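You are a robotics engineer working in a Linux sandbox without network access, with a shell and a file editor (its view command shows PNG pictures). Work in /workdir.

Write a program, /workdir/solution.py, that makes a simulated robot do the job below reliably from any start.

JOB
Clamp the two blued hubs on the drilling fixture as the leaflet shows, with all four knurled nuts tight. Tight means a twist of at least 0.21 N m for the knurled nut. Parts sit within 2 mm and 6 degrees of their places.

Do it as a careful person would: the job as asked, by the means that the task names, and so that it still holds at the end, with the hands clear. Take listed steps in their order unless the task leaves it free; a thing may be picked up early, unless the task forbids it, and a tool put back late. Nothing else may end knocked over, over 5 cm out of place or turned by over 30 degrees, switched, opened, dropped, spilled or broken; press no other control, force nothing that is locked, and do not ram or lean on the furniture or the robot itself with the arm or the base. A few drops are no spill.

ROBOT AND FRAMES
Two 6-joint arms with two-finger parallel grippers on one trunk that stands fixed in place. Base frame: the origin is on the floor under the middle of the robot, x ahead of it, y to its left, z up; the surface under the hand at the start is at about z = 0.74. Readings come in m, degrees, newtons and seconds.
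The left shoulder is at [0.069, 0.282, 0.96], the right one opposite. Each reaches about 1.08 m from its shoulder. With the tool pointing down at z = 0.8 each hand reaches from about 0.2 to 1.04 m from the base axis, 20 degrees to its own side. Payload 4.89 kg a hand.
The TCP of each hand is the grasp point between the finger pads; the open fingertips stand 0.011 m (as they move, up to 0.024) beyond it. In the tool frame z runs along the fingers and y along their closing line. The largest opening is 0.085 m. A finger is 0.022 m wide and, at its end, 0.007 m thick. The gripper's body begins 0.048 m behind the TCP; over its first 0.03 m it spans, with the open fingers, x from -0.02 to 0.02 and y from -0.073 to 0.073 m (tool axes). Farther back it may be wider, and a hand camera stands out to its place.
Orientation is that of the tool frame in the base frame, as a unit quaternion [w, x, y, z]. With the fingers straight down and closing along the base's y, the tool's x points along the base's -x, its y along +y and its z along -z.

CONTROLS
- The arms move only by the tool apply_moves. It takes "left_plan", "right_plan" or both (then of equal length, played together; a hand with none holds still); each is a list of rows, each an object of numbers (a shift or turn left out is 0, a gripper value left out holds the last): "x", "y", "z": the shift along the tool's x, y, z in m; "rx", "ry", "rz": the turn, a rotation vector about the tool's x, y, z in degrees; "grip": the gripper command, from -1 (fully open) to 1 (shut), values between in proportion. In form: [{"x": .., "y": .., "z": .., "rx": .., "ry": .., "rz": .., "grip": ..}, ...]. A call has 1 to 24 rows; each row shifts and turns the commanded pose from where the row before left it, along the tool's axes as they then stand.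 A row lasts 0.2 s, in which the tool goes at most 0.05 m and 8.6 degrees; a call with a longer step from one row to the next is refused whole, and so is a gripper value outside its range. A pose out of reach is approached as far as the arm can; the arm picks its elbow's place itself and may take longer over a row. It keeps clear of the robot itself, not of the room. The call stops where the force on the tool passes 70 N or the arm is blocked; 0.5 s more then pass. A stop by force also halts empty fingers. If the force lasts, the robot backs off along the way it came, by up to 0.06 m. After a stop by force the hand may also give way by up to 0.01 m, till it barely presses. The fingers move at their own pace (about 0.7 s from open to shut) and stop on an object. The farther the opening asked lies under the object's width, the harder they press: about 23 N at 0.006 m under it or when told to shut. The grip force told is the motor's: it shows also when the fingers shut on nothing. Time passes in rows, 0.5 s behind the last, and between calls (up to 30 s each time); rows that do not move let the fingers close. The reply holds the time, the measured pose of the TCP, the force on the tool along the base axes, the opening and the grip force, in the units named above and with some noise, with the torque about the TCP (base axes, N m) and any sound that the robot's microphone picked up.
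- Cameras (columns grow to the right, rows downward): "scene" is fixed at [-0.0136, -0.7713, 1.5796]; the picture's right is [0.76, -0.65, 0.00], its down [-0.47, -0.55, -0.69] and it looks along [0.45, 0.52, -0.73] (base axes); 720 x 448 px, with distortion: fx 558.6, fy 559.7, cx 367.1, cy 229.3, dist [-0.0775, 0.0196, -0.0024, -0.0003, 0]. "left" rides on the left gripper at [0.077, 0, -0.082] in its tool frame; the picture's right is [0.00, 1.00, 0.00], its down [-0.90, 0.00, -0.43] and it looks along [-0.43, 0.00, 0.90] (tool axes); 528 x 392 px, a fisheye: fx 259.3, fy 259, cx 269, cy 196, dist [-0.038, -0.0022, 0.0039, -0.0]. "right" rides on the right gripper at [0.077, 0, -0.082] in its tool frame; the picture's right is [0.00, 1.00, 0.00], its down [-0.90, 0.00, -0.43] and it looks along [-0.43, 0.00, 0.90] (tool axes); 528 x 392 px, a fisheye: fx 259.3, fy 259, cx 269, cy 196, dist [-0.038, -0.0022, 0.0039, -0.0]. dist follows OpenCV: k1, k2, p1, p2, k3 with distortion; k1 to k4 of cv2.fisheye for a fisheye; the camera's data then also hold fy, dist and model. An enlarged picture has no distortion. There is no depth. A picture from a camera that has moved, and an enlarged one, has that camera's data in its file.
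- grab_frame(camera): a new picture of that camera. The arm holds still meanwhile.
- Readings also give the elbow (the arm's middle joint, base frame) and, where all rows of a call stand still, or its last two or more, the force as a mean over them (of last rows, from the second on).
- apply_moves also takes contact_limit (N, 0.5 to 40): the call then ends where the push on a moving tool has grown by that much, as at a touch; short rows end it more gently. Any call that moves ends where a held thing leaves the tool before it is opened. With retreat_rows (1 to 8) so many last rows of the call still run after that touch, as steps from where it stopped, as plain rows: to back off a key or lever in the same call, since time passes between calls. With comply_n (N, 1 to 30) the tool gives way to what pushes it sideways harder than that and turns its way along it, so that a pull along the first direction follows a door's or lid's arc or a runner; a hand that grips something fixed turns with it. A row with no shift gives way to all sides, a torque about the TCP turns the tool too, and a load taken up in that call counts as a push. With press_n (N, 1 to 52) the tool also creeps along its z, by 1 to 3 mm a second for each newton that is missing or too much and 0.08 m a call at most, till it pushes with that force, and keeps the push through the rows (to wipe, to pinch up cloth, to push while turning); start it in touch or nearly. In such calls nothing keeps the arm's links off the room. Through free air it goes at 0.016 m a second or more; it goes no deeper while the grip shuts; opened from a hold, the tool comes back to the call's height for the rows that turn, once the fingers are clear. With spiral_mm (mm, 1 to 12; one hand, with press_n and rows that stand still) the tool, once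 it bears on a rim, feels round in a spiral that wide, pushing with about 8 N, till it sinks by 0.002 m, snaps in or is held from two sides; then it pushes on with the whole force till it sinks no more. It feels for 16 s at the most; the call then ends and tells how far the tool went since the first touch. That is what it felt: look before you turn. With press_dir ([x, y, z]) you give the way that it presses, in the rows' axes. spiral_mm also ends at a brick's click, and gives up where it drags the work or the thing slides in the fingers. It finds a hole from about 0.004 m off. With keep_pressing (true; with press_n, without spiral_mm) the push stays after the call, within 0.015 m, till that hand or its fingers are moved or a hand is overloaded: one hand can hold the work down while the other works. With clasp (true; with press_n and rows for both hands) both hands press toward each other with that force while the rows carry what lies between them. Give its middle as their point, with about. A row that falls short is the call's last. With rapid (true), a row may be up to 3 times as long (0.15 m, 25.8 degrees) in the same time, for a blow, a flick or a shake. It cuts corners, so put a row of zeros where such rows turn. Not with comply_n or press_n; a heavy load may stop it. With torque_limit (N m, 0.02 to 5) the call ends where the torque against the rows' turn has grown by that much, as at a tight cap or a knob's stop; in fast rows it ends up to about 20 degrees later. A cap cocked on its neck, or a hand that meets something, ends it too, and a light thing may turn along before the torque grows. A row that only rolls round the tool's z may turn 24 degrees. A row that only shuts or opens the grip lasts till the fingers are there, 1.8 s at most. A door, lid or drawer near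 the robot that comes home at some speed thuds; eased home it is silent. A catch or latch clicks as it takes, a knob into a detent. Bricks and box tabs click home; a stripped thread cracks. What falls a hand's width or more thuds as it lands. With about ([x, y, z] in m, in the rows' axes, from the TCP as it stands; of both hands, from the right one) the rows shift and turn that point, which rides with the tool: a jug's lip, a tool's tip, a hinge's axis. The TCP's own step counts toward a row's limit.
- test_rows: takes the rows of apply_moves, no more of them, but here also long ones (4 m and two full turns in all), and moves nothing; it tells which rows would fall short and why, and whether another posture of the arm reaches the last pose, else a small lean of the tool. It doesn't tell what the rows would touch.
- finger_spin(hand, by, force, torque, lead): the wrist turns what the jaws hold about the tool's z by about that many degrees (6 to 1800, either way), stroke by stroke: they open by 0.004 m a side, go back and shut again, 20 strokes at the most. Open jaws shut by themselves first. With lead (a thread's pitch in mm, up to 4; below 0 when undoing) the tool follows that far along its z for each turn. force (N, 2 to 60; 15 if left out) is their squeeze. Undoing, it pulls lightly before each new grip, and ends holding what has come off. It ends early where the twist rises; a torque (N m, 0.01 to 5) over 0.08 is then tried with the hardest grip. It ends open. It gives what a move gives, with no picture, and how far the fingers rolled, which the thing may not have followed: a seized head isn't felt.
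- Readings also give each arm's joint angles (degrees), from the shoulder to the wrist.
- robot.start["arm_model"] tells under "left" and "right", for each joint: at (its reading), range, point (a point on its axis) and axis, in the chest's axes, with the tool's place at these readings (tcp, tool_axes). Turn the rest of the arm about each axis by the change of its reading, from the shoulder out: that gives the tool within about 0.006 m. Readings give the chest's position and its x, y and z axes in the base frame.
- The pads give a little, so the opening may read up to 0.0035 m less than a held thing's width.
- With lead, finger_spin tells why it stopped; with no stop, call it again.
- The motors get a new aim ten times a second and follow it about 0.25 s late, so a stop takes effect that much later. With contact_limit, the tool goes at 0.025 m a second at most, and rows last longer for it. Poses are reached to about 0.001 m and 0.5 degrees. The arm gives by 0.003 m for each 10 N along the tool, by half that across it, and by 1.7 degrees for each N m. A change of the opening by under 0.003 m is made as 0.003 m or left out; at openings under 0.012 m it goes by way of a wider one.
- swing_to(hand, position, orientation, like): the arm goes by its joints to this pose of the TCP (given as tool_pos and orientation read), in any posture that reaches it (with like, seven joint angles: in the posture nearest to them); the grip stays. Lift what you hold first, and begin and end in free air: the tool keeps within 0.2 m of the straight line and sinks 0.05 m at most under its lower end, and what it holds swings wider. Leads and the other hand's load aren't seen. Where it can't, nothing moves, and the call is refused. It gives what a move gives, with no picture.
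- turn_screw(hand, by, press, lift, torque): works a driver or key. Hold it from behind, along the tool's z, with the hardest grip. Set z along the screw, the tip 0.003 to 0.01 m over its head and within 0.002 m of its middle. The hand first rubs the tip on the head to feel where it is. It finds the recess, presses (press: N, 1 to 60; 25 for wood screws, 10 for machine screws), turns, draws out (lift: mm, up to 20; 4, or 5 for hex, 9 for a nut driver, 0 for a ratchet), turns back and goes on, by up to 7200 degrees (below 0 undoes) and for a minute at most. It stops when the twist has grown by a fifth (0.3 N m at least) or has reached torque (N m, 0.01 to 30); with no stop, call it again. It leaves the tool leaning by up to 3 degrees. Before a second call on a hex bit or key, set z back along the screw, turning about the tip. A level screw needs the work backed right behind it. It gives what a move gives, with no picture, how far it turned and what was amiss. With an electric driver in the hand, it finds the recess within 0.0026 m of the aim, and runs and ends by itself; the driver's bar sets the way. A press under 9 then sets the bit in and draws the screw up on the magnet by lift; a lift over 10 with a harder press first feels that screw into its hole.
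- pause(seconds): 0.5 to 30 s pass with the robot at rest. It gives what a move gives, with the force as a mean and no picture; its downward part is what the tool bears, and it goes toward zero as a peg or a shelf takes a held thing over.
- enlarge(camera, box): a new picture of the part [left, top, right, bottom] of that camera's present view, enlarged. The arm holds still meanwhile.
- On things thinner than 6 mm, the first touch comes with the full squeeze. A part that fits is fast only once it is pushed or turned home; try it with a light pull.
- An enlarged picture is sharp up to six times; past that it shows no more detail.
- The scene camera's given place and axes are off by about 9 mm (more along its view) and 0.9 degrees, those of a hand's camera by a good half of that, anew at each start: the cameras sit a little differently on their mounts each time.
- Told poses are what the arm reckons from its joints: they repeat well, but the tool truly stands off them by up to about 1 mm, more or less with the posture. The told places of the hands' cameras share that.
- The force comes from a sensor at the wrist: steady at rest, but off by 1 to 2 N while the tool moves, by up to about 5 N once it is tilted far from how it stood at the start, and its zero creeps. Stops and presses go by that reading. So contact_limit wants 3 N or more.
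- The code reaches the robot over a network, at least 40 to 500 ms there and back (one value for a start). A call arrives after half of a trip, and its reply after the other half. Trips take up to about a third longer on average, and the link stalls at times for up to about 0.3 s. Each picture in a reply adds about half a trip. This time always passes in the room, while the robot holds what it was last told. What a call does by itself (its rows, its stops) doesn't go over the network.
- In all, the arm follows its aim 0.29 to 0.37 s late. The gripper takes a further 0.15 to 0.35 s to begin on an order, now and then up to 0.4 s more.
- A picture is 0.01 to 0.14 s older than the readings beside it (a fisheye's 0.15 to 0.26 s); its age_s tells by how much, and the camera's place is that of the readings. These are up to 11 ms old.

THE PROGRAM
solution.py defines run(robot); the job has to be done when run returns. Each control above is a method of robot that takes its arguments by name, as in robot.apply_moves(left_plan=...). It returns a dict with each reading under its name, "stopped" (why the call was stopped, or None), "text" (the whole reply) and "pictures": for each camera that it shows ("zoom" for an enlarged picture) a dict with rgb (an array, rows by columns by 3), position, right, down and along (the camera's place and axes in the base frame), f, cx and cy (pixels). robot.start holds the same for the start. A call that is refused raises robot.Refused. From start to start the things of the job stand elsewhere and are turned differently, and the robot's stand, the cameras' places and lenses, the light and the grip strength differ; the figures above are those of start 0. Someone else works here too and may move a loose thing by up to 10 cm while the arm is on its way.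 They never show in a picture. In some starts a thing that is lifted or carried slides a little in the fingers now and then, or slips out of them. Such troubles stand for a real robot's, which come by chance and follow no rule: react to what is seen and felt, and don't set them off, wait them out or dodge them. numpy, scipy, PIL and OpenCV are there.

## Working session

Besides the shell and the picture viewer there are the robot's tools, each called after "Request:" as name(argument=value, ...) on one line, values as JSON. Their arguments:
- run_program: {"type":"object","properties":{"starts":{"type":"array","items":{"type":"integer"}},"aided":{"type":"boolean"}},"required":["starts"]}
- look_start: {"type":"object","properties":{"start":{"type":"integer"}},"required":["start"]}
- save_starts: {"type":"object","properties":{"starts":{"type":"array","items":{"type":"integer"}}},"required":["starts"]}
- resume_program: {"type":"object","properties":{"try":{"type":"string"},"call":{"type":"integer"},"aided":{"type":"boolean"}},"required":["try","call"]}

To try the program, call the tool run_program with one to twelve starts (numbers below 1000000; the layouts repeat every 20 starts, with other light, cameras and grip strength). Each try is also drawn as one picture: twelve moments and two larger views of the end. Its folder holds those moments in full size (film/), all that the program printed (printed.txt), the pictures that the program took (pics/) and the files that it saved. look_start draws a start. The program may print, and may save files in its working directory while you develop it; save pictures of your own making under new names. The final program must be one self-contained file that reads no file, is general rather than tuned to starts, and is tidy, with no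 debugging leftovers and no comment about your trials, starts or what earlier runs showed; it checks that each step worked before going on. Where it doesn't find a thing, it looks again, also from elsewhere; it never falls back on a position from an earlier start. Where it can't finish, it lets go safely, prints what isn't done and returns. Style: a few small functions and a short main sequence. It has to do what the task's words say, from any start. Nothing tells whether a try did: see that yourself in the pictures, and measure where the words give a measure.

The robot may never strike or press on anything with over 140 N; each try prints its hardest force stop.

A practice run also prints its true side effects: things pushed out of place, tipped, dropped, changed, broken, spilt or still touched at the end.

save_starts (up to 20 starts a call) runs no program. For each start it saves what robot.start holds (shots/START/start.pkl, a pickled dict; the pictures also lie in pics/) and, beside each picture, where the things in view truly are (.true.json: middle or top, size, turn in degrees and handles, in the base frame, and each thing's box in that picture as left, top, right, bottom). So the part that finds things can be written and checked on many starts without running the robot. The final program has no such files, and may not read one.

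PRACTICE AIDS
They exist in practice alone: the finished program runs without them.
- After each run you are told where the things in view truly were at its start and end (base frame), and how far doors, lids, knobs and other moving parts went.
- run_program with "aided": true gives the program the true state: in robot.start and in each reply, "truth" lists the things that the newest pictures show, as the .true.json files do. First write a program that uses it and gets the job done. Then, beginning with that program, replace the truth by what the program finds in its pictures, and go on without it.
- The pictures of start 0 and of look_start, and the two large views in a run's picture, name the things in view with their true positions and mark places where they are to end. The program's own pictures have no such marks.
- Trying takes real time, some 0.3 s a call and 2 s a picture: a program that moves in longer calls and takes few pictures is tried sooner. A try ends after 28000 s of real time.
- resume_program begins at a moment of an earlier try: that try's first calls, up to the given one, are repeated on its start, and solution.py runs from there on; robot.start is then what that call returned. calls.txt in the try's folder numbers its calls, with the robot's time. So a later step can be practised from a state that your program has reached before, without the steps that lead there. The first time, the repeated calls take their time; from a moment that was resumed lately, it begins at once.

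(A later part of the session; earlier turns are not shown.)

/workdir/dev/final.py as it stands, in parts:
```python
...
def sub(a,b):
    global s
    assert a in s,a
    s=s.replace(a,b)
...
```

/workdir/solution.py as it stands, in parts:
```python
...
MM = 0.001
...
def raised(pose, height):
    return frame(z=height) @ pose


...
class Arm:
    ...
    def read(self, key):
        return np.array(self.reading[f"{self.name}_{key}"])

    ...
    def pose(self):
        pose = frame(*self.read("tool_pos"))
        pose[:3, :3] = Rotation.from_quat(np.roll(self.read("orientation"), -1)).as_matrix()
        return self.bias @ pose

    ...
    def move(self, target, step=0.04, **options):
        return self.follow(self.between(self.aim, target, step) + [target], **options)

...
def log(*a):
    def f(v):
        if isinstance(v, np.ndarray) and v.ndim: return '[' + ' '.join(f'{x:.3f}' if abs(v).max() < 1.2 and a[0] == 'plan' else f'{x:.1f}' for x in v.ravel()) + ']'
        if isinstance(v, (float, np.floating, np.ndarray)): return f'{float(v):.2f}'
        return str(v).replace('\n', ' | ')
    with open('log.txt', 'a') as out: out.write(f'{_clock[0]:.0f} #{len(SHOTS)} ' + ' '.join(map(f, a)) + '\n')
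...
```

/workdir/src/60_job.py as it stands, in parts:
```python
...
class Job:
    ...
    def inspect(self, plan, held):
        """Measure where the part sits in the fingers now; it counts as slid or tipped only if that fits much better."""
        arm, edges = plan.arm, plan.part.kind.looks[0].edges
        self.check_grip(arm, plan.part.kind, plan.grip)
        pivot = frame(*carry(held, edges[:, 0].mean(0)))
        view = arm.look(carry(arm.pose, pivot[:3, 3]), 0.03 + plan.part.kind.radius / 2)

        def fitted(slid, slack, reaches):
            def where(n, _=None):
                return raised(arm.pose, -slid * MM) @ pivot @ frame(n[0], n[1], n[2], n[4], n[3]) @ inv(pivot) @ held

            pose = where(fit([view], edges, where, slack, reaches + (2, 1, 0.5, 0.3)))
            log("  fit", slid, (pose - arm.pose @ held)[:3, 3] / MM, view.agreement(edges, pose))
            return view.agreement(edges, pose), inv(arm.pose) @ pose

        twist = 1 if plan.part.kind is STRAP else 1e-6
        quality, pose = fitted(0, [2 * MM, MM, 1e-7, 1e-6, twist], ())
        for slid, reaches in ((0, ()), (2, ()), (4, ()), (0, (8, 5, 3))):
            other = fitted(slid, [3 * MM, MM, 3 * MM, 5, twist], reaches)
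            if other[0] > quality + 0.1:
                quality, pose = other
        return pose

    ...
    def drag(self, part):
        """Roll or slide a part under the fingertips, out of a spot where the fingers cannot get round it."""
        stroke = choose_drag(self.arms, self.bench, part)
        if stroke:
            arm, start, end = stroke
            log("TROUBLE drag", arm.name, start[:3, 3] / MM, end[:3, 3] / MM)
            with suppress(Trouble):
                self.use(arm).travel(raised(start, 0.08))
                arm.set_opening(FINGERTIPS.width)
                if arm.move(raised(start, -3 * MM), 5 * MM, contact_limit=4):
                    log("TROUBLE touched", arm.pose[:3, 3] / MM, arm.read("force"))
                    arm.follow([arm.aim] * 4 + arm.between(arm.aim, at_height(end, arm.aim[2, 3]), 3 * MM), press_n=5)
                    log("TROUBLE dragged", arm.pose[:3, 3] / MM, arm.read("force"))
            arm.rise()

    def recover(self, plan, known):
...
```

```bash
cd /workdir && python3 - <<'E'
exec(open('/tmp/sub.py').read())
sub('60_job.py','if other[0] > quality + 0.1:','if other[0] > max(quality + 0.1, 0.48):')
sub('60_job.py','''                    log("TROUBLE dragged", arm.pose[:3, 3] / MM, arm.read("force"))
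''','''                    log("TROUBLE dragged", arm.pose[:3, 3] / MM, arm.read("force"))
                    arm.move(raised(arm.aim, 0.03), 5 * MM)
''')
E
python3 dev/final.py && grep -n "log(\|TROUBLE\|print(" solution.py; cp solution.py /tmp/final_052.py; rm -rf /tmp/src_052; cp -r src /tmp/src_052; cat src/25_shapes.py src/55_way.py
```

```text
once []
1576 lines; long: []
626:        logs = np.log(blur(self.rgb, 1.0) + 3)
628:        reference = np.median(logs[mat], 0) if mat.mean() > 0.03 else np.log([84, 108, 84])
1545:        print(f"Not done: {undone}." if undone else "Both hubs are clamped.")
1546:        print("Twist on the nuts in N m:", ", ".join(f"{twist:.3f}" for twist in self.twists) or "none")
1573:        print(f"Stopped: {trouble}.")
# ---------------------------------------------------------------- shapes (sizes in millimetres)

def circle(radius, height, x=0, y=0, count=24):
    angles = (np.arange(count) + 0.5) * 2 * np.pi / count
    return np.c_[x + radius * np.cos(angles), y + radius * np.sin(angles), np.full(count, height)] * MM


def grid(xs, ys, height):
    return np.array(list(product(xs, ys, [height]))) * MM


def rim(radius, height, out=0, x=0, y=0, count=24, up=1):
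    """A round edge, as rows of point, direction and the side it is seen from (so much outward and upward)."""
    radial = circle(1000, 0, count=count)
    return np.stack([circle(radius, height, x, y, count), np.cross([0, 0, 1], radial), out * radial + [0, 0, up]], 1)


def line(start, end, facing=(0, 0, 1), count=12):
    start, end = np.array(start) * MM, np.array(end) * MM
    return np.array([[start + (end - start) * share, unit(end - start), facing]
                     for share in (np.arange(count) + 0.5) / count])


def rectangle(x, y, height, count):
    corners = [(x, y, height), (-x, y, height), (-x, -y, height), (x, -y, height)]
    return np.vstack([line(a, b, count=count) for a, b in zip(corners, corners[1:] + corners[:1])])


def prism(profile, half):
    """The edges of a profile (x and z, anticlockwise) that is drawn out along y, each as seen from both its faces."""
    edges = []
    for (x0, z0), (x1, z1) in zip(profile, profile[1:] + profile[:1]):
        face, count = (z1 - z0, 0, x0 - x1), int(np.hypot(x1 - x0, z1 - z0) / 8) + 1
        edges += [line((x0, y, z0), (x1, y, z1), facing, count) for y in (-half, half) for facing in (face, (0, y, 0))]
        edges += [line((x, -half, z), (x, half, z), face, 4) for x, z in ((x0, z0), (x1, z1))]
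    return edges


def outline(x, y, height):
    return rectangle(x, y, height, 6)[:, 0]


def ridge(*stations):
    """Points along the top of a round part that lies on its side, each given by radius and height."""
    return np.array([[-radius, 0, height] for radius, height in stations]) * MM


def sheet(rises, ys):
    """Points on the sloping leaflet, counted from the middle of its lower edge."""
    return carry(frame(tilt=-60), grid(rises, ys, 0))


def disc(radius, height, x=0, y=0):
    """A solid column as middle, half sides, corner radius and height."""
    return np.array([x, y, 0, 0, radius, height]) * MM


def slab(half_x, half_y, height, x=0, y=0):
    return np.array([x, y, half_x, half_y, 0, height]) * MM


@dataclass(eq=False)
class Look:
    """How a thing appears in one resting pose."""
    rest: np.ndarray       # its pose on a level surface, before it is turned
    marks: list            # (colour, points, least share); the very first point is never green
    edges: list
    yaws: range = range(1)
    clarity: float = 1.0   # how plainly its edges show
    fallen: bool = False   # whether it lies so only after a fall

    def __post_init__(self):
        self.edges = np.vstack(self.edges)


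def fallen(rest, inside, round_it, edges, **more):
    """The look of a dark part after a fall, from points within it and a level ring of points round these."""
    outside = inside.mean(0) + round_it @ rest[:3, :3]
    return Look(rest, [("dark", inside, 0.6), ("not dark", outside, 0.5)], edges, fallen=True, **more)


@dataclass(eq=False)
class Grip:
    """A way to hold a part: where the fingertips reach to, and how the tool stands."""
    width: float
    height: float
    lean: float = 0
    along: float = 0
    spin: float = 0
    aside: float = 0       # a shift across the closing line
    corner: float = 7      # a leaning pad meets the part this far from its middle
    sink: float = 0        # how much deeper the fingers feel their way, where nothing is under them
    cost: float = 0
    rest: np.ndarray = field(default_factory=frame)    # how the part lies when these figures hold

    def __post_init__(self):
        self.width, self.sink = self.width * MM, self.sink * MM
        tips = frame(self.along * MM, 0, self.height * MM, self.spin) @ frame(self.aside * MM, tilt=self.lean)
        offset = frame(x=self.corner * MM * np.sign(self.lean), z=-fingertip(self.width))
        self.tool = inv(self.rest) @ tips @ FINGERS_DOWN @ offset
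        self.cost += abs(self.lean) / 3


def leaning(width, height, leans=(0, 15, -15, 30, -30), **more):
    return [Grip(width, height + abs(lean) / 15, lean, **more) for lean in leans]


def tipping(width, height, asides, **more):
    """Grips that lean so far that the part can be set down a quarter turn further."""
    return [Grip(width, height, lean, aside=aside, corner=corner, cost=20, **more)
            for lean, corner, aside in zip((55, -35), (7, 5), asides)]


@dataclass(eq=False)
class Kind:
    name: str
    solids: list
    looks: list
    grips: list = ()
    entry: float = 0       # how far it goes down from first touch to its seat

    @property
    def radius(self):
        return self.solids[0][2:5].max()

    @cached_property
    def points(self):
        return np.vstack([look.edges[:, 0] for look in self.looks])

    def lowest(self, pose):
        return carry(pose, self.points)[:, 2].min()


UPRIGHT = np.eye(4)
POST_LYING = frame(z=9 * MM, tilt=90)
NUT_ON_RIM, NUT_INVERTED = frame(z=14.6 * MM, tilt=90), frame(z=17 * MM, tilt=180)
STRAP_ON_SIDE = [nudge([0, 0, 12.5 * MM, angle, 0, 0]) for angle in (np.pi / 2, -np.pi / 2)]
STRAP_INVERTED = nudge([0, 0, 12 * MM, np.pi, 0, 0])
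POCKETS = (-65, 65)
PEGS = (-75, -25, 25, 75)

PLATE = Kind(
    "fixture",
    [slab(110, 135, 25)] + [disc(7, 33, x, y) for x, y in product((-98, 98), (-123, 123))]
    + [disc(4, 90, x, y) for x, y in product((-58, 58), POCKETS)],
    [Look(UPRIGHT,
          [("metal", grid((-30, 30), (0, -110, 110), 25), 0.5), ("metal", outline(100, 125, 25), 0.6),
           ("green", outline(130, 155, 25), 0.3), ("not green", outline(105, 130, 25), 0.6),
           ("not metal", outline(116, 141, 25), 0.3)],
          [rectangle(109.9, 134.9, 25, 30)]
          + [rim(*edge, 0, y, 32) for edge in ((30.25, 25, 0), (29.25, 24, -1), (29.25, 13, -20)) for y in POCKETS]
          + [rim(*edge, x, y, 12) for edge in ((6.25, 25, 0), (5.25, 24, -1)) for x, y in product((-87, 87), POCKETS)],
          range(-30, 31, 3))])

BLOCK = Kind(
    "washer block", [slab(45, 100, 18)] + [disc(6, 26, -23, y) for y in PEGS],
    [Look(UPRIGHT,
          [("metal", grid((0,), (0, -90, 90, -50, 50), 18), 0.7), ("metal", outline(39, 94, 18), 0.7),
           ("green", outline(55, 110, 18), 0.4), ("not metal", grid((22.5,), PEGS, 18), 0.3)],
          [rectangle(45, 100, 18, 20)] + [rim(4.5, 18, 0, 22.5, y, 8) for y in PEGS], range(-90, 90, 3))])

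LEAFLET = Kind(
    "leaflet", [slab(75 - x / 2, 212, 1.73 * x + 35, 75 + x / 2) for x in range(0, 150, 20)],
    [Look(UPRIGHT,
          [("metal", sheet((6,), (0, -100, 100, -200, 200)), 0.7),
           ("green", grid((-12,), range(-200, 201, 40), 0), 0.6),
           ("metal", sheet((20, 50, 80), (-204, 204)), 0.6), ("not metal", sheet((10, 25, 40), (-220, 220)), 0.6)],
          [line((0, -210, 0), (0, 210, 0), count=30)] + [line((0, y, 0), (50, y, 86.6)) for y in (-210, 210)],
          range(-30, 31, 2))])

RING = Kind(
    "nest ring", [disc(29, 32)],
    [Look(UPRIGHT,
          [("brass", circle(26, 32), 0.45), ("not brass", circle(20, 32), 0.5), ("not brass", circle(32, 32), 0.5)],
          [rim(23.15, 30.75, -1), rim(24.4, 32), rim(27.75, 32), rim(28.95, 30.75, 1)])],
    leaning(58, 16), entry=12)

HUB = Kind(
    "hub", [disc(33, 37), disc(16, 72)],
    [Look(UPRIGHT,
          [("not green", circle(13, 72), 0.7), ("blue", circle(28, 37), 0.5), ("not blue", circle(13, 72), 0.5),
           ("not blue", circle(34, 37), 0.6)],
          [rim(9.95, 71, -1), rim(10.9, 72), rim(15, 72), rim(16, 71, 1), rim(18, 37.3, 20),
           rim(30.45, 37, 3, count=48)])],
    leaning(32, 44), entry=26)

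POST = Kind(
    "heel post", [disc(9, 42), disc(3.5, 50)],
    [Look(UPRIGHT,
          [("not green", circle(6, 42, count=12), 0.8), ("not green", circle(1.5, 44, count=4), 0.6),
           ("metal", circle(6.5, 42, count=12), 0.4), ("not metal", circle(12, 42), 0.4),
           ("green", circle(17, 42), 0.3)],
          [rim(2.3, 50, count=12), rim(8.35, 42.1, 1), rim(8.9, 41.4), rim(9, 36, 20), rim(9, 30.5, 20)]),
     Look(POST_LYING,
          [("red", grid((-8,), (0, -4, 4), 33.3), 0.5), ("metal", grid((-8.5,), (-2, 2), 26), 0.3),
           ("not green", ridge((9, 14), (9, 20), (9, 40), (5, 3), (5, 8), (3, 47)), 0.85),
           ("not metal", np.vstack([grid((0,), (-13, 13), z) for z in (5, 16, 26, 36, 46)]), 0.75),
           ("not red", ridge((9, 24), (9, 41), (3, 48)), 0.7),
           ("not metal", ridge((3, -8), (3, -12), (3, 58)), 0.6)],
          [rim(9, z, 20) for z in (11.3, 30.5, 36, 41.7)] + [rim(4.8, 0.3, 20, count=12)]
          + [line((0, y * r, low), (0, y * r, high), (-1, 0, 0), count)
             for y in (-1, 1) for r, low, high, count in ((5, 1, 9, 3), (9, 12, 41, 10), (3.5, 44, 49, 2))],
          range(0, 360, 6), clarity=0.45)],
    leaning(18, 21) + leaning(18, 29, cost=1) + leaning(18, 21, (-30, -45), corner=-3)
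    + [Grip(18, 3, 0, along, spin, cost=30 + abs(along - 27) / 3, rest=POST_LYING)
       for along, spin in product((27, 15, 38), (0, 180))]
    + [Grip(50, 3, 0, 25, spin, aside, cost=38 + abs(aside) / 2, rest=POST_LYING)
       for aside, spin in product((0, -6, 6), (90, -90))],
    entry=11)

STRAP_EDGES = (prism([(-39, 0), (37, 0), (37, 4), (17, 12), (-39, 12)], 12.4)
               + [rim(radius, z, 0, x, up=z - 6, count=12) for radius, x in ((5.35, 0), (4.85, -29)) for z in (0, 12)])

STRAP = Kind(
    "strap", [slab(38, 12.5, 12, -1)],
    [Look(UPRIGHT,
          [("not green", grid((10, -34, 32), (0,), 9), 0.8), ("dark", outline(35, 10, 10) - [MM, 0, 0], 0.6),
           ("not dark", outline(43, 17, 7), 0.5)],
          [line((-38, y, 11.9), (17, y, 11.9)) for y in (-12.25, 12.25)]
          + [line((-38, y, 0), (36, y, 0), (0, y, -2)) for y in (-12.5, 12.5)]
          + [line((x, -12, 0), (x, 12, 0), (x, 0, -6), 8) for x in (-39, 37)]
          + [line((x, -12, z), (x, 12, z), count=8) for x, z in ((-38.8, 11.9), (17.1, 12), (36.9, 4))]
          + [rim(*edge, count=16) for edge in ((5.35, 12), (4.4, 11, -1), (4.85, 12, 0, -29), (3.8, 11, -1, -29))],
          range(0, 360, 6)),
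     *(fallen(rest, grid((-13, -35, 12, 33), (0, -9, 9), 3), outline(43, half, 0), STRAP_EDGES, yaws=range(0, 360, 6))
       for rest, half in ((STRAP_INVERTED, 17), (STRAP_ON_SIDE[0], 14), (STRAP_ON_SIDE[1], 14)))],
    [grip for along, spin in product((-4, 8, -16, -27), (0, 180))
     for grip in leaning(25, 2.5, along=along, spin=spin, cost=abs(along + 4) / 6)]
    + [grip for spin in (90, -90) for grip in leaning(76, 1.2, (0, 20, -20, 30, -30), along=-1, spin=spin, cost=8)]
    + [grip for spin, (rest, height) in product((90, -90), ((UPRIGHT, 2.6), (STRAP_INVERTED, 5)))
       for grip in tipping(76, height, (0, -3), along=-1, spin=spin, rest=rest)]
    + [Grip(76, height, 0, -1, spin, cost=30, rest=rest) for spin in (90, -90)
       for rest, height in ((STRAP_INVERTED, 2.5), (STRAP_ON_SIDE[0], 10), (STRAP_ON_SIDE[1], 10))],
    entry=34)

WASHER = Kind(
    "washer", [disc(11.5, 5)],
    [Look(UPRIGHT,
          [("not green", circle(8, 5, count=12), 0.8), ("metal", circle(8, 5), 0.5), ("green", circle(15, 3), 0.4),
           ("not metal", circle(1.5, 3, count=4), 0.5)],
          [rim(4.95, 5), rim(10.9, 5), rim(11.45, 4.4, 1)])],
    leaning(23, 2, sink=4) + [Grip(23, 4, sink=6, cost=15)], entry=22)

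NUT = Kind(
    "knurled nut", [disc(15, 17)],
    [Look(UPRIGHT,
          [("not green", circle(9, 17, count=12), 0.8), ("dark", circle(12.5, 17), 0.55),
           ("not dark", circle(20, 12), 0.6)],
          [rim(4.3, 16.1, -1, count=16), rim(5.15, 17, count=16), rim(13.85, 17), rim(14.9, 15.8), rim(14.9, 7.5, 20)]),
     fallen(NUT_ON_RIM, circle(11, 12, count=12), circle(21, 0),
            [rim(14.2, 16.7, 1), rim(14.9, 8, 1, up=-0.3), rim(9.6, 0.4, 1, up=-1), rim(5.15, 17, count=8)]
            + [line((0, y * r, low), (0, y * r, high), (-1, 0, 0), count)
               for y in (-1, 1) for r, low, high, count in ((10, 1, 4, 2), (15, 8, 16, 6))],
            yaws=range(0, 360, 6), clarity=0.7),
     fallen(NUT_INVERTED, circle(11, 12, count=12), circle(21, 0),
            [rim(*edge, up=-1) for edge in ((4.3, 0.9, -1), (5.15, 0), (9.2, 0), (10, 0.8, 1), (13.85, 7), (14.9, 8, 3),
                                            (14.9, 15.9, 20))])],
    leaning(30, 5) + tipping(30, 4.6, (-2, 0)) + tipping(30, 4.6, (-2, 0), rest=NUT_INVERTED)
    + [Grip(30, 2, cost=30, rest=NUT_INVERTED)]
    + [Grip(30, 7, 0, 12, spin, cost=30, rest=NUT_ON_RIM) for spin in (0, 180)],
    entry=10)

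LOOSE = (HUB, RING, STRAP, NUT, POST, WASHER)


@lru_cache
def hand_points(opening):
    """Points on the gripper and its camera, in the tool frame; close enough that a stud cannot pass between."""
    half, tip = opening / 2 / MM, fingertip(opening) / MM
    points = []
    for rise, thick in ((0, 7.5), (6, 14), (14, 14.5), (22, 15), (30, 20), (42, 31)):
        across = half + np.linspace(0, thick, 3)
        points.append(grid(np.linspace(-11, 11, 5), np.r_[across, -across], tip - rise))
    points += [grid((-20, -10, 0, 10, 20), np.linspace(-1, 1, 15) * (63 + half / 4), z) for z in (-46, -85)]
    points += [grid((-20, 20), np.linspace(-1, 1, 11) * (63 + half / 4), z) for z in (-59, -72, -98)]
    points += [grid((-18, 0, 18), np.array([-60, -50, 50, 60]) * (1 + half / 200), -30)]
    points += [grid((-58, -51, -45), np.linspace(-20, 20, 6), z) for z in (-80, -99, -118)]
    points += [grid(np.linspace(60, 100, 6), np.linspace(-22, 22, 7), z) for z in (-76, -94, -112)]
    points += [circle(radius, z, count=12) for radius, z in ((40, -100), (45, -150), (60, -190), (65, -245))]
    return np.vstack(points)
# ---------------------------------------------------------------- choosing a way to carry a part

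def bends(arm, poses):
    """The level path itself, and versions of it that swing out sideways where the arm may go."""
    shares = np.linspace(0, np.pi, len(poses))
    sideways = np.cross([0, 0, 1], poses[-1][:3, 3] - poses[0][:3, 3])
    yield poses
    for bow, wave in product((-0.3, -0.2, -0.1, 0.1, 0.2, 0.3), (-0.1, 0, 0.1)):
        shifts = bow * np.sin(shares) + wave * np.sin(2 * shares)
        bent = [frame(*sideways * shift) @ pose for shift, pose in zip(shifts, poses)]
        in_front = max(map(arm.behind, bent)) <= max(map(arm.behind, poses))
        if in_front and all(strain(arm, pose) < np.inf for pose in bent):
            yield bent


def exposure(bench, poses, held):
    """The length of a path, with stretches counting more where the part hangs over other things."""
    below = np.array([np.r_[(pose @ held)[:2, 3], BENCH + 2 * MM] for pose in poses])
    weights = 1 + 6 * ramp(distance(bench.others(), below), 0.06, 0.02)
    return norm(np.diff(below, axis=0), axis=1) @ weights[1:]


def skim(bench, poses, load):
    """The level path, lowered until the load's points just pass over everything."""
    points = np.array([carry(pose, load) for pose in poses])
    lifts = BENCH + 32 * MM - points[..., 2].min(1)
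    close = np.ones(len(poses), bool)
    while close.any():
        close[close] = distance(bench.others(), points[close] + lifts[close, None, None] * [0, 0, 1]).min(1) < 15 * MM
        lifts[close] += 5 * MM
    apart = abs(np.arange(len(poses)) - np.arange(len(poses))[:, None])
    return list(map(raised, poses, (lifts - 0.02 * np.maximum(apart - 1, 0)).max(1)))


def carrying_way(arm, bench, plan, held):
    """Poses that take a held part slowly to over its goal, low and over bare mat as far as may be."""
    start, end = (at_height(pose, arm.TRAVEL_HEIGHT) for pose in (arm.aim, plan.goal @ inv(held)))
    level = [start] + arm.route(start, end, step=0.02)
    shape = plan.part.kind.looks[0].edges[::3, 0]
    load = np.vstack([hand_points(plan.grip.width)[::2], carry(held, shape), carry(held, shape * [1, 1, 0])])
    low = skim(bench, min(bends(arm, level), key=lambda poses: exposure(bench, poses, held)), load)
    corners = low if arm.can_follow(low[::len(low) // 20 + 1]) else level
    return [pose for a, b in zip([arm.aim] + corners, corners) for pose in arm.between(a, b, step=0.025, turn=8.3)]
```

Request:
run_program(starts=[156,157,158,159,160,161,162,163,164,165,166,167])

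```text
start 156: the program ran to its end; ended at 1311 s after 705 calls; force stops 0; side effects: none; picture: runs/052_start156/film.png
truly, at the start (base frame, m): nest ring middle [0.449, 0.511, 0.756], turned 27.0 degrees; blued hub middle [0.361, -0.19, 0.776], turned -104.0 degrees; nest ring middle [0.6, 0.422, 0.756], turned 174.0 degrees; blued hub middle [0.519, -0.456, 0.776], turned 82.0 degrees; heel post middle [0.547, 0.149, 0.765], turned -82.0 degrees; strap clamp middle [0.343, -0.089, 0.746], turned -16.0 degrees; thick washer middle [0.466, 0.372, 0.768], turned -111.0 degrees; heel post middle [0.531, 0.446, 0.765], turned 4.0 degrees; strap clamp middle [0.517, -0.262, 0.746], turned -69.0 degrees; thick washer middle [0.448, 0.325, 0.768], turned -111.0 degrees; heel post middle [0.309, 0.244, 0.765], turned 105.0 degrees; strap clamp middle [0.675, -0.403, 0.746], turned 42.0 degrees; thick washer middle [0.43, 0.279, 0.768], turned -111.0 degrees; heel post middle [0.613, 0.299, 0.765], turned -24.0 degrees; strap clamp middle [0.483, -0.338, 0.746], turned 70.0 degrees; thick washer middle [0.412, 0.232, 0.768], turned -111.0 degrees
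truly, at the end (base frame, m): nest ring middle [0.495, -0.065, 0.769], turned -33.0 degrees; blued hub middle [0.495, 0.065, 0.795], turned -89.0 degrees; nest ring middle [0.495, 0.065, 0.769], turned 129.0 degrees; blued hub middle [0.496, -0.065, 0.795], turned 127.0 degrees; heel post middle [0.582, 0.065, 0.779], turned -82.0 degrees; strap clamp middle [0.555, 0.065, 0.802], turned -90.0 degrees; thick washer middle [0.553, 0.065, 0.81], turned -120.0 degrees; heel post middle [0.582, -0.065, 0.779], turned -42.0 degrees; strap clamp middle [0.555, -0.065, 0.802], turned -91.0 degrees; thick washer middle [0.437, -0.065, 0.81], turned -166.0 degrees; heel post middle [0.408, -0.065, 0.779], turned 135.0 degrees; strap clamp middle [0.435, -0.065, 0.802], turned 89.0 degrees; thick washer middle [0.552, -0.065, 0.81], turned -126.0 degrees; heel post middle [0.408, 0.065, 0.779], turned -55.0 degrees; strap clamp middle [0.435, 0.065, 0.802], turned 89.0 degrees; thick washer middle [0.437, 0.065, 0.81], turned -168.0 degrees
Both hubs are clamped.
Twist on the nuts in N m: 0.362, 0.380, 0.370, 0.390

start 157: the program ran to its end; ended at 1185 s after 704 calls; force stops 0; side effects: none; picture: runs/052_start157/film.png
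truly, at the start (base frame, m): nest ring middle [0.378, 0.214, 0.756], turned 153.0 degrees; blued hub middle [0.644, -0.454, 0.776], turned -80.0 degrees; nest ring middle [0.43, 0.384, 0.756], turned -69.0 degrees; blued hub middle [0.355, -0.554, 0.776], turned 81.0 degrees; heel post middle [0.559, 0.28, 0.765], turned -51.0 degrees; strap clamp middle [0.342, -0.231, 0.746], turned -7.0 degrees; thick washer middle [0.561, 0.216, 0.768], turned -84.0 degrees; heel post middle [0.387, 0.282, 0.765], turned 74.0 degrees; strap clamp middle [0.609, -0.291, 0.746], turned -104.0 degrees; thick washer middle [0.567, 0.166, 0.768], turned -84.0 degrees; heel post middle [0.328, -0.036, 0.765], turned 135.0 degrees; strap clamp middle [0.511, -0.287, 0.746], turned -170.0 degrees; thick washer middle [0.572, 0.116, 0.768], turned -84.0 degrees; heel post middle [0.632, -0.216, 0.765], turned -139.0 degrees; strap clamp middle [0.509, -0.461, 0.746], turned -41.0 degrees; thick washer middle [0.578, 0.067, 0.768], turned -84.0 degrees
truly, at the end (base frame, m): nest ring middle [0.495, -0.035, 0.769], turned 124.0 degrees; blued hub middle [0.495, -0.165, 0.795], turned -50.0 degrees; nest ring middle [0.495, -0.165, 0.769], turned -128.0 degrees; blued hub middle [0.494, -0.035, 0.795], turned 141.0 degrees; heel post middle [0.582, -0.035, 0.779], turned -81.0 degrees; strap clamp middle [0.435, -0.035, 0.802], turned 88.0 degrees; thick washer middle [0.552, -0.165, 0.81], turned -142.0 degrees; heel post middle [0.408, -0.165, 0.779], turned 29.0 degrees; strap clamp middle [0.555, -0.165, 0.802], turned -91.0 degrees; thick washer middle [0.437, -0.034, 0.81], turned -107.0 degrees; heel post middle [0.408, -0.035, 0.779], turned 149.0 degrees; strap clamp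 middle [0.435, -0.165, 0.802], turned 90.0 degrees; thick washer middle [0.553, -0.035, 0.81], turned -98.0 degrees; heel post middle [0.582, -0.165, 0.779], turned -124.0 degrees; strap clamp middle [0.555, -0.035, 0.802], turned -90.0 degrees; thick washer middle [0.437, -0.165, 0.81], turned -67.0 degrees
Both hubs are clamped.
Twist on the nuts in N m: 0.323, 0.390, 0.402, 0.358

start 158: the program ran to its end; ended at 1662 s after 790 calls; force stops 0; side effects: none; picture: runs/052_start158/film.png
truly, at the start (base frame, m): nest ring middle [0.359, 0.12, 0.756], turned -9.0 degrees; blued hub middle [0.404, -0.26, 0.776], turned 85.0 degrees; nest ring middle [0.633, 0.256, 0.756], turned -149.0 degrees; blued hub middle [0.579, -0.459, 0.776], turned -117.0 degrees; heel post middle [0.593, 0.13, 0.765], turned 112.0 degrees; strap clamp middle [0.418, -0.381, 0.746], turned 176.0 degrees; thick washer middle [0.477, 0.284, 0.768], turned -91.0 degrees; heel post middle [0.533, 0.07, 0.765], turned -59.0 degrees; strap clamp middle [0.288, -0.157, 0.746], turned -36.0 degrees; thick washer middle [0.476, 0.234, 0.768], turned -91.0 degrees; heel post middle [0.375, 0.295, 0.765], turned -177.0 degrees; strap clamp middle [0.405, -0.497, 0.746], turned -132.0 degrees; thick washer middle [0.475, 0.184, 0.768], turned -91.0 degrees; heel post middle [0.287, 0.175, 0.765], turned -50.0 degrees; strap clamp middle [0.518, -0.613, 0.746], turned 129.0 degrees; thick washer middle [0.474, 0.134, 0.768], turned -91.0 degrees
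truly, at the end (base frame, m): nest ring middle [0.445, -0.166, 0.769], turned -23.0 degrees; blued hub middle [0.445, -0.036, 0.795], turned 112.0 degrees; nest ring middle [0.445, -0.035, 0.769], turned -176.0 degrees; blued hub middle [0.445, -0.166, 0.795], turned -87.0 degrees; heel post middle [0.358, -0.035, 0.779], turned 96.0 degrees; strap clamp middle [0.505, -0.035, 0.802], turned -91.0 degrees; thick washer middle [0.503, -0.035, 0.81], turned 168.0 degrees; heel post middle [0.532, -0.035, 0.779], turned -90.0 degrees; strap clamp middle [0.385, -0.165, 0.802], turned 89.0 degrees; thick washer middle [0.387, -0.034, 0.81], turned -78.0 degrees; heel post middle [0.358, -0.165, 0.779], turned -178.0 degrees; strap clamp middle [0.385, -0.035, 0.802], turned 89.0 degrees; thick washer middle [0.387, -0.165, 0.81], turned -124.0 degrees; heel post middle [0.532, -0.165, 0.779], turned 25.0 degrees; strap clamp middle [0.505, -0.165, 0.802], turned -91.0 degrees; thick washer middle [0.503, -0.165, 0.81], turned -78.0 degrees
Both hubs are clamped.
Twist on the nuts in N m: 0.370, 0.405, 0.385, 0.382

start 159: the program ran to its end; ended at 1517 s after 736 calls; force stops 0; side effects: none; picture: runs/052_start159/film.png
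truly, at the start (base frame, m): nest ring middle [0.323, 0.05, 0.756], turned -47.0 degrees; blued hub middle [0.367, -0.283, 0.776], turned -44.0 degrees; nest ring middle [0.355, 0.386, 0.756], turned 143.0 degrees; blued hub middle [0.641, -0.415, 0.776], turned -66.0 degrees; heel post middle [0.665, 0.331, 0.765], turned -97.0 degrees; strap clamp middle [0.396, -0.179, 0.746], turned 23.0 degrees; thick washer middle [0.564, 0.394, 0.768], turned -88.0 degrees; heel post middle [0.624, 0.103, 0.765], turned -28.0 degrees; strap clamp middle [0.571, -0.219, 0.746], turned -145.0 degrees; thick washer middle [0.565, 0.344, 0.768], turned -88.0 degrees; heel post middle [0.48, 0.304, 0.765], turned -73.0 degrees; strap clamp middle [0.486, -0.168, 0.746], turned -48.0 degrees; thick washer middle [0.567, 0.294, 0.768], turned -88.0 degrees; heel post middle [0.426, 0.388, 0.765], turned 163.0 degrees; strap clamp middle [0.49, -0.304, 0.746], turned -57.0 degrees; thick washer middle [0.569, 0.244, 0.768], turned -88.0 degrees
truly, at the end (base frame, m): nest ring middle [0.495, 0.115, 0.769], turned -61.0 degrees; blued hub middle [0.495, 0.115, 0.795], turned -14.0 degrees; nest ring middle [0.495, -0.015, 0.769], turned 117.0 degrees; blued hub middle [0.495, -0.014, 0.795], turned -14.0 degrees; heel post middle [0.582, 0.115, 0.779], turned -113.0 degrees; strap clamp middle [0.435, 0.116, 0.802], turned 89.0 degrees; thick washer middle [0.553, 0.115, 0.81], turned -116.0 degrees; heel post middle [0.582, -0.015, 0.779], turned -58.0 degrees; strap clamp middle [0.435, -0.015, 0.802], turned 88.0 degrees; thick washer middle [0.553, -0.015, 0.81], turned -75.0 degrees; heel post middle [0.408, 0.115, 0.779], turned -103.0 degrees; strap clamp middle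 [0.555, 0.115, 0.802], turned -91.0 degrees; thick washer middle [0.437, -0.014, 0.81], turned -66.0 degrees; heel post middle [0.408, -0.015, 0.779], turned 118.0 degrees; strap clamp middle [0.555, -0.015, 0.802], turned -90.0 degrees; thick washer middle [0.436, 0.115, 0.81], turned -103.0 degrees
Both hubs are clamped.
Twist on the nuts in N m: 0.328, 0.318, 0.330, 0.365

start 160: the program ran to its end; ended at 1773 s after 802 calls; force stops 0; side effects: none; picture: runs/052_start160/film.png
truly, at the start (base frame, m): nest ring middle [0.317, 0.082, 0.756], turned -56.0 degrees; blued hub middle [0.406, -0.437, 0.776], turned -52.0 degrees; nest ring middle [0.345, 0.214, 0.756], turned -92.0 degrees; blued hub middle [0.575, -0.505, 0.776], turned -22.0 degrees; heel post middle [0.566, -0.058, 0.765], turned 69.0 degrees; strap clamp middle [0.293, -0.249, 0.746], turned -87.0 degrees; thick washer middle [0.48, 0.228, 0.768], turned -82.0 degrees; heel post middle [0.32, -0.116, 0.765], turned -83.0 degrees; strap clamp middle [0.58, -0.267, 0.746], turned -173.0 degrees; thick washer middle [0.487, 0.179, 0.768], turned -82.0 degrees; heel post middle [0.455, 0.025, 0.765], turned -13.0 degrees; strap clamp middle [0.446, -0.352, 0.746], turned -97.0 degrees; thick washer middle [0.494, 0.129, 0.768], turned -82.0 degrees; heel post middle [0.59, 0.025, 0.765], turned -20.0 degrees; strap clamp middle [0.47, -0.606, 0.746], turned 155.0 degrees; thick washer middle [0.501, 0.08, 0.768], turned -82.0 degrees
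truly, at the end (base frame, m): nest ring middle [0.445, -0.085, 0.769], turned -71.0 degrees; blued hub middle [0.445, -0.085, 0.795], turned -15.0 degrees; nest ring middle [0.445, -0.215, 0.769], turned -107.0 degrees; blued hub middle [0.445, -0.215, 0.795], turned 29.0 degrees; heel post middle [0.532, -0.085, 0.779], turned 84.0 degrees; strap clamp middle [0.385, -0.085, 0.802], turned 89.0 degrees; thick washer middle [0.504, -0.085, 0.81], turned -80.0 degrees; heel post middle [0.358, -0.085, 0.779], turned -68.0 degrees; strap clamp middle [0.385, -0.215, 0.802], turned 89.0 degrees; thick washer middle [0.386, -0.215, 0.81], turned -75.0 degrees; heel post middle [0.358, -0.215, 0.779], turned -16.0 degrees; strap clamp middle [0.504, -0.085, 0.802], turned -91.0 degrees; thick washer middle [0.387, -0.085, 0.81], turned -74.0 degrees; heel post middle [0.532, -0.215, 0.779], turned -36.0 degrees; strap clamp middle [0.505, -0.215, 0.802], turned -91.0 degrees; thick washer middle [0.503, -0.215, 0.81], turned -122.0 degrees
Both hubs are clamped.
Twist on the nuts in N m: 0.253, 0.287, 0.260, 0.250

start 161: the program ran to its end; ended at 1276 s after 750 calls; force stops 0; side effects: none; picture: runs/052_start161/film.png
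truly, at the start (base frame, m): nest ring middle [0.372, -0.028, 0.756], turned -104.0 degrees; blued hub middle [0.381, -0.459, 0.776], turned -37.0 degrees; nest ring middle [0.796, 0.15, 0.756], turned -42.0 degrees; blued hub middle [0.446, -0.313, 0.776], turned 63.0 degrees; heel post middle [0.419, 0.28, 0.765], turned -70.0 degrees; strap clamp middle [0.698, -0.227, 0.746], turned 171.0 degrees; thick washer middle [0.507, 0.257, 0.768], turned -82.0 degrees; heel post middle [0.471, 0.323, 0.765], turned 25.0 degrees; strap clamp middle [0.581, -0.329, 0.746], turned -17.0 degrees; thick washer middle [0.514, 0.207, 0.768], turned -82.0 degrees; heel post middle [0.549, 0.383, 0.765], turned 173.0 degrees; strap clamp middle [0.576, -0.562, 0.746], turned 15.0 degrees; thick washer middle [0.521, 0.158, 0.768], turned -82.0 degrees; heel post middle [0.683, -0.087, 0.765], turned 85.0 degrees; strap clamp middle [0.677, -0.407, 0.746], turned -87.0 degrees; thick washer middle [0.527, 0.108, 0.768], turned -82.0 degrees
truly, at the end (base frame, m): nest ring middle [0.545, -0.214, 0.769], turned -86.0 degrees; blued hub middle [0.545, -0.084, 0.795], turned -7.0 degrees; nest ring middle [0.545, -0.084, 0.769], turned -52.0 degrees; blued hub middle [0.545, -0.214, 0.795], turned 78.0 degrees; heel post middle [0.632, -0.215, 0.779], turned -129.0 degrees; strap clamp middle [0.605, -0.085, 0.802], turned -92.0 degrees; thick washer middle [0.487, -0.085, 0.81], turned -157.0 degrees; heel post middle [0.458, -0.214, 0.779], turned -6.0 degrees; strap clamp middle [0.485, -0.215, 0.802], turned 89.0 degrees; thick washer middle [0.487, -0.214, 0.81], turned -53.0 degrees; heel post middle [0.458, -0.084, 0.779], turned 128.0 degrees; strap clamp middle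 [0.485, -0.084, 0.802], turned 90.0 degrees; thick washer middle [0.603, -0.215, 0.81], turned 158.0 degrees; heel post middle [0.632, -0.085, 0.779], turned 85.0 degrees; strap clamp middle [0.605, -0.214, 0.802], turned -90.0 degrees; thick washer middle [0.603, -0.085, 0.81], turned -13.0 degrees
Both hubs are clamped.
Twist on the nuts in N m: 0.425, 0.425, 0.430, 0.415

start 162: the program ran to its end; ended at 1249 s after 704 calls; force stops 0; side effects: none; picture: runs/052_start162/film.png
truly, at the start (base frame, m): nest ring middle [0.385, 0.128, 0.756], turned -118.0 degrees; blued hub middle [0.45, -0.372, 0.776], turned -88.0 degrees; nest ring middle [0.573, 0.37, 0.756], turned 29.0 degrees; blued hub middle [0.39, -0.488, 0.776], turned 53.0 degrees; heel post middle [0.671, 0.098, 0.765], turned 44.0 degrees; strap clamp middle [0.381, -0.281, 0.746], turned 155.0 degrees; thick washer middle [0.547, 0.214, 0.768], turned -93.0 degrees; heel post middle [0.8, 0.171, 0.765], turned 113.0 degrees; strap clamp middle [0.634, -0.379, 0.746], turned 87.0 degrees; thick washer middle [0.544, 0.164, 0.768], turned -93.0 degrees; heel post middle [0.399, -0.021, 0.765], turned 2.0 degrees; strap clamp middle [0.605, -0.525, 0.746], turned 10.0 degrees; thick washer middle [0.541, 0.114, 0.768], turned -93.0 degrees; heel post middle [0.468, 0.112, 0.765], turned -7.0 degrees; strap clamp middle [0.805, -0.426, 0.746], turned 97.0 degrees; thick washer middle [0.539, 0.064, 0.768], turned -93.0 degrees
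truly, at the end (base frame, m): nest ring middle [0.545, -0.215, 0.769], turned -131.0 degrees; blued hub middle [0.545, -0.215, 0.795], turned -59.0 degrees; nest ring middle [0.545, -0.085, 0.769], turned -19.0 degrees; blued hub middle [0.545, -0.086, 0.795], turned 83.0 degrees; heel post middle [0.632, -0.085, 0.779], turned 28.0 degrees; strap clamp middle [0.605, -0.085, 0.802], turned -90.0 degrees; thick washer middle [0.603, -0.085, 0.81], turned -97.0 degrees; heel post middle [0.632, -0.215, 0.779], turned 97.0 degrees; strap clamp middle [0.485, -0.215, 0.802], turned 91.0 degrees; thick washer middle [0.603, -0.215, 0.81], turned -127.0 degrees; heel post middle [0.458, -0.084, 0.779], turned 1.0 degrees; strap clamp middle [0.605, -0.215, 0.802], turned -92.0 degrees; thick washer middle [0.487, -0.215, 0.81], turned -72.0 degrees; heel post middle [0.458, -0.215, 0.779], turned -37.0 degrees; strap clamp middle [0.485, -0.085, 0.802], turned 88.0 degrees; thick washer middle [0.487, -0.085, 0.81], turned -145.0 degrees
Both hubs are clamped.
Twist on the nuts in N m: 0.580, 0.508, 0.560, 0.538

start 163: the program ran to its end; ended at 1333 s after 737 calls; force stops 0; side effects: none; picture: runs/052_start163/film.png
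truly, at the start (base frame, m): nest ring middle [0.319, 0.172, 0.756], turned 86.0 degrees; blued hub middle [0.402, -0.28, 0.776], turned 11.0 degrees; nest ring middle [0.289, 0.02, 0.756], turned -92.0 degrees; blued hub middle [0.516, -0.366, 0.776], turned 157.0 degrees; heel post middle [0.355, 0.105, 0.765], turned 95.0 degrees; strap clamp middle [0.61, -0.016, 0.746], turned -169.0 degrees; thick washer middle [0.492, 0.275, 0.768], turned -90.0 degrees; heel post middle [0.468, 0.069, 0.765], turned 93.0 degrees; strap clamp middle [0.293, -0.105, 0.746], turned -38.0 degrees; thick washer middle [0.492, 0.225, 0.768], turned -90.0 degrees; heel post middle [0.588, 0.22, 0.765], turned -21.0 degrees; strap clamp middle [0.583, -0.231, 0.746], turned -49.0 degrees; thick washer middle [0.492, 0.175, 0.768], turned -90.0 degrees; heel post middle [0.376, 0.197, 0.765], turned -173.0 degrees; strap clamp middle [0.529, -0.474, 0.746], turned -74.0 degrees; thick washer middle [0.492, 0.125, 0.768], turned -90.0 degrees
truly, at the end (base frame, m): nest ring middle [0.445, -0.165, 0.769], turned 45.0 degrees; blued hub middle [0.445, -0.034, 0.795], turned 41.0 degrees; nest ring middle [0.445, -0.035, 0.769], turned -77.0 degrees; blued hub middle [0.445, -0.165, 0.795], turned -173.0 degrees; heel post middle [0.358, -0.165, 0.779], turned 94.0 degrees; strap clamp middle [0.505, -0.035, 0.802], turned -90.0 degrees; thick washer middle [0.387, -0.164, 0.81], turned -123.0 degrees; heel post middle [0.532, -0.035, 0.779], turned 119.0 degrees; strap clamp middle [0.385, -0.035, 0.802], turned 90.0 degrees; thick washer middle [0.502, -0.165, 0.81], turned -143.0 degrees; heel post middle [0.358, -0.035, 0.779], turned -51.0 degrees; strap clamp middle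 [0.386, -0.165, 0.802], turned 89.0 degrees; thick washer middle [0.387, -0.035, 0.81], turned -153.0 degrees; heel post middle [0.532, -0.165, 0.779], turned 157.0 degrees; strap clamp middle [0.505, -0.165, 0.802], turned -92.0 degrees; thick washer middle [0.503, -0.035, 0.81], turned -120.0 degrees
Both hubs are clamped.
Twist on the nuts in N m: 0.425, 0.430, 0.350, 0.370

start 164: the program ran to its end; ended at 1391 s after 715 calls; force stops 0; side effects: none; picture: runs/052_start164/film.png
truly, at the start (base frame, m): nest ring middle [0.301, 0.29, 0.756], turned -58.0 degrees; blued hub middle [0.329, -0.088, 0.776], turned 152.0 degrees; nest ring middle [0.467, 0.362, 0.756], turned -133.0 degrees; blued hub middle [0.453, -0.316, 0.776], turned 178.0 degrees; heel post middle [0.466, 0.272, 0.765], turned 11.0 degrees; strap clamp middle [0.593, -0.368, 0.746], turned -140.0 degrees; thick washer middle [0.542, 0.275, 0.768], turned -90.0 degrees; heel post middle [0.337, 0.012, 0.749], turned -77.0 degrees; strap clamp middle [0.565, -0.478, 0.746], turned 134.0 degrees; thick washer middle [0.542, 0.225, 0.768], turned -90.0 degrees; heel post middle [0.333, 0.101, 0.765], turned -42.0 degrees; strap clamp middle [0.648, -0.04, 0.746], turned -13.0 degrees; thick washer middle [0.542, 0.175, 0.768], turned -90.0 degrees; heel post middle [0.67, 0.203, 0.765], turned 164.0 degrees; strap clamp middle [0.341, -0.515, 0.746], turned -172.0 degrees; thick washer middle [0.542, 0.125, 0.768], turned -90.0 degrees
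truly, at the end (base frame, m): nest ring middle [0.495, -0.165, 0.769], turned -74.0 degrees; blued hub middle [0.495, -0.035, 0.795], turned 165.0 degrees; nest ring middle [0.495, -0.035, 0.769], turned -177.0 degrees; blued hub middle [0.496, -0.165, 0.795], turned -167.0 degrees; heel post middle [0.408, -0.035, 0.779], turned -19.0 degrees; strap clamp middle [0.555, -0.165, 0.802], turned -92.0 degrees; thick washer middle [0.553, -0.035, 0.81], turned -99.0 degrees; heel post middle [0.582, -0.165, 0.779], turned -64.0 degrees; strap clamp middle [0.435, -0.165, 0.802], turned 90.0 degrees; thick washer middle [0.437, -0.165, 0.81], turned -158.0 degrees; heel post middle [0.408, -0.165, 0.779], turned -42.0 degrees; strap clamp middle [0.555, -0.035, 0.802], turned -90.0 degrees; thick washer middle [0.437, -0.035, 0.81], turned -120.0 degrees; heel post middle [0.582, -0.035, 0.779], turned 149.0 degrees; strap clamp middle [0.435, -0.035, 0.802], turned 90.0 degrees; thick washer middle [0.553, -0.165, 0.81], turned -122.0 degrees
Both hubs are clamped.
Twist on the nuts in N m: 0.290, 0.320, 0.318, 0.295

start 165: the program ran to its end; ended at 1304 s after 740 calls; force stops 0; side effects: none; picture: runs/052_start165/film.png
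truly, at the start (base frame, m): nest ring middle [0.353, 0.095, 0.756], turned -91.0 degrees; blued hub middle [0.574, -0.382, 0.776], turned -138.0 degrees; nest ring middle [0.375, 0.3, 0.756], turned 7.0 degrees; blued hub middle [0.465, -0.24, 0.776], turned 27.0 degrees; heel post middle [0.428, 0.189, 0.765], turned -171.0 degrees; strap clamp middle [0.601, -0.202, 0.746], turned -97.0 degrees; thick washer middle [0.542, 0.325, 0.768], turned -90.0 degrees; heel post middle [0.382, 0.372, 0.765], turned 128.0 degrees; strap clamp middle [0.342, -0.247, 0.746], turned -79.0 degrees; thick washer middle [0.542, 0.275, 0.768], turned -90.0 degrees; heel post middle [0.465, 0.303, 0.765], turned 70.0 degrees; strap clamp middle [0.642, -0.002, 0.746], turned 19.0 degrees; thick washer middle [0.542, 0.225, 0.768], turned -90.0 degrees; heel post middle [0.594, 0.1, 0.765], turned 30.0 degrees; strap clamp middle [0.396, -0.426, 0.746], turned 87.0 degrees; thick washer middle [0.542, 0.175, 0.768], turned -90.0 degrees
truly, at the end (base frame, m): nest ring middle [0.495, 0.015, 0.769], turned -33.0 degrees; blued hub middle [0.496, 0.015, 0.795], turned -94.0 degrees; nest ring middle [0.495, -0.115, 0.769], turned -39.0 degrees; blued hub middle [0.495, -0.116, 0.795], turned 42.0 degrees; heel post middle [0.408, 0.015, 0.779], turned 173.0 degrees; strap clamp middle [0.555, -0.115, 0.802], turned -90.0 degrees; thick washer middle [0.437, -0.114, 0.81], turned 145.0 degrees; heel post middle [0.582, -0.115, 0.779], turned 128.0 degrees; strap clamp middle [0.435, 0.015, 0.802], turned 88.0 degrees; thick washer middle [0.553, -0.115, 0.81], turned -165.0 degrees; heel post middle [0.408, -0.115, 0.779], turned 39.0 degrees; strap clamp middle [0.555,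 0.015, 0.802], turned -90.0 degrees; thick washer middle [0.437, 0.016, 0.81], turned -107.0 degrees; heel post middle [0.582, 0.015, 0.779], turned -30.0 degrees; strap clamp middle [0.435, -0.115, 0.802], turned 88.0 degrees; thick washer middle [0.553, 0.015, 0.81], turned -143.0 degrees
Both hubs are clamped.
Twist on the nuts in N m: 0.518, 0.557, 0.430, 0.555

start 166: the program ran to its end; ended at 1546 s after 764 calls; force stops 0; side effects: none; picture: runs/052_start166/film.png
truly, at the start (base frame, m): nest ring middle [0.624, 0.226, 0.756], turned 52.0 degrees; blued hub middle [0.61, -0.224, 0.776], turned 52.0 degrees; nest ring middle [0.564, 0.353, 0.756], turned 141.0 degrees; blued hub middle [0.571, -0.48, 0.776], turned -143.0 degrees; heel post middle [0.632, 0.356, 0.765], turned 160.0 degrees; strap clamp middle [0.633, -0.369, 0.746], turned 178.0 degrees; thick washer middle [0.747, 0.296, 0.768], turned -83.0 degrees; heel post middle [0.65, 0.301, 0.765], turned -116.0 degrees; strap clamp middle [0.495, -0.327, 0.746], turned -49.0 degrees; thick washer middle [0.753, 0.246, 0.768], turned -83.0 degrees; heel post middle [0.568, 0.461, 0.765], turned -149.0 degrees; strap clamp middle [0.67, -0.509, 0.746], turned -13.0 degrees; thick washer middle [0.759, 0.196, 0.768], turned -83.0 degrees; heel post middle [0.613, 0.157, 0.765], turned -177.0 degrees; strap clamp middle [0.813, -0.413, 0.746], turned -44.0 degrees; thick washer middle [0.765, 0.147, 0.768], turned -83.0 degrees
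truly, at the end (base frame, m): nest ring middle [0.645, 0.015, 0.769], turned 4.0 degrees; blued hub middle [0.644, 0.015, 0.795], turned 82.0 degrees; nest ring middle [0.645, -0.115, 0.769], turned 95.0 degrees; blued hub middle [0.645, -0.115, 0.795], turned -113.0 degrees; heel post middle [0.558, 0.015, 0.779], turned 130.0 degrees; strap clamp middle [0.585, -0.115, 0.802], turned 90.0 degrees; thick washer middle [0.702, 0.015, 0.81], turned -92.0 degrees; heel post middle [0.558, -0.115, 0.779], turned -146.0 degrees; strap clamp middle [0.705, 0.015, 0.802], turned -92.0 degrees; thick washer middle [0.587, 0.016, 0.81], turned -127.0 degrees; heel post middle [0.732, -0.115, 0.779], turned 166.0 degrees; strap clamp middle [0.585, 0.015, 0.802], turned 89.0 degrees; thick washer middle [0.702, -0.115, 0.81], turned -59.0 degrees; heel post middle [0.732, 0.015, 0.779], turned -178.0 degrees; strap clamp middle [0.705, -0.115, 0.802], turned -91.0 degrees; thick washer middle [0.587, -0.115, 0.81], turned -50.0 degrees
Both hubs are clamped.
Twist on the nuts in N m: 0.347, 0.327, 0.360, 0.318

start 167: the program ran to its end; ended at 1389 s after 768 calls; force stops 0; side effects: none; picture: runs/052_start167/film.png
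truly, at the start (base frame, m): nest ring middle [0.304, 0.095, 0.756], turned 110.0 degrees; blued hub middle [0.597, -0.178, 0.776], turned -5.0 degrees; nest ring middle [0.381, 0.443, 0.756], turned 161.0 degrees; blued hub middle [0.475, -0.392, 0.776], turned -36.0 degrees; heel post middle [0.708, 0.235, 0.765], turned 15.0 degrees; strap clamp middle [0.564, -0.288, 0.746], turned -72.0 degrees; thick washer middle [0.475, 0.287, 0.768], turned -91.0 degrees; heel post middle [0.645, 0.236, 0.765], turned -35.0 degrees; strap clamp middle [0.451, -0.259, 0.746], turned 82.0 degrees; thick washer middle [0.475, 0.237, 0.768], turned -91.0 degrees; heel post middle [0.315, 0.172, 0.765], turned -65.0 degrees; strap clamp middle [0.356, -0.432, 0.746], turned -6.0 degrees; thick washer middle [0.474, 0.187, 0.768], turned -91.0 degrees; heel post middle [0.632, -0.011, 0.765], turned 150.0 degrees; strap clamp middle [0.344, -0.288, 0.746], turned -28.0 degrees; thick washer middle [0.473, 0.137, 0.768], turned -91.0 degrees
truly, at the end (base frame, m): nest ring middle [0.445, 0.015, 0.769], turned 140.0 degrees; blued hub middle [0.445, -0.115, 0.795], turned 11.0 degrees; nest ring middle [0.445, -0.115, 0.769], turned 110.0 degrees; blued hub middle [0.445, 0.015, 0.795], turned 9.0 degrees; heel post middle [0.532, -0.115, 0.779], turned -16.0 degrees; strap clamp middle [0.505, -0.115, 0.802], turned -92.0 degrees; thick washer middle [0.387, -0.115, 0.81], turned -121.0 degrees; heel post middle [0.358, 0.015, 0.779], turned -66.0 degrees; strap clamp middle [0.385, -0.115, 0.802], turned 89.0 degrees; thick washer middle [0.503, 0.015, 0.81], turned -145.0 degrees; heel post middle [0.358, -0.115, 0.779], turned -95.0 degrees; strap clamp middle [0.505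, 0.015, 0.802], turned -92.0 degrees; thick washer middle [0.387, 0.016, 0.81], turned -59.0 degrees; heel post middle [0.532, 0.015, 0.779], turned 150.0 degrees; strap clamp middle [0.385, 0.015, 0.802], turned 89.0 degrees; thick washer middle [0.503, -0.115, 0.81], turned -77.0 degrees
Both hubs are clamped.
Twist on the nuts in N m: 0.405, 0.323, 0.403, 0.375
```

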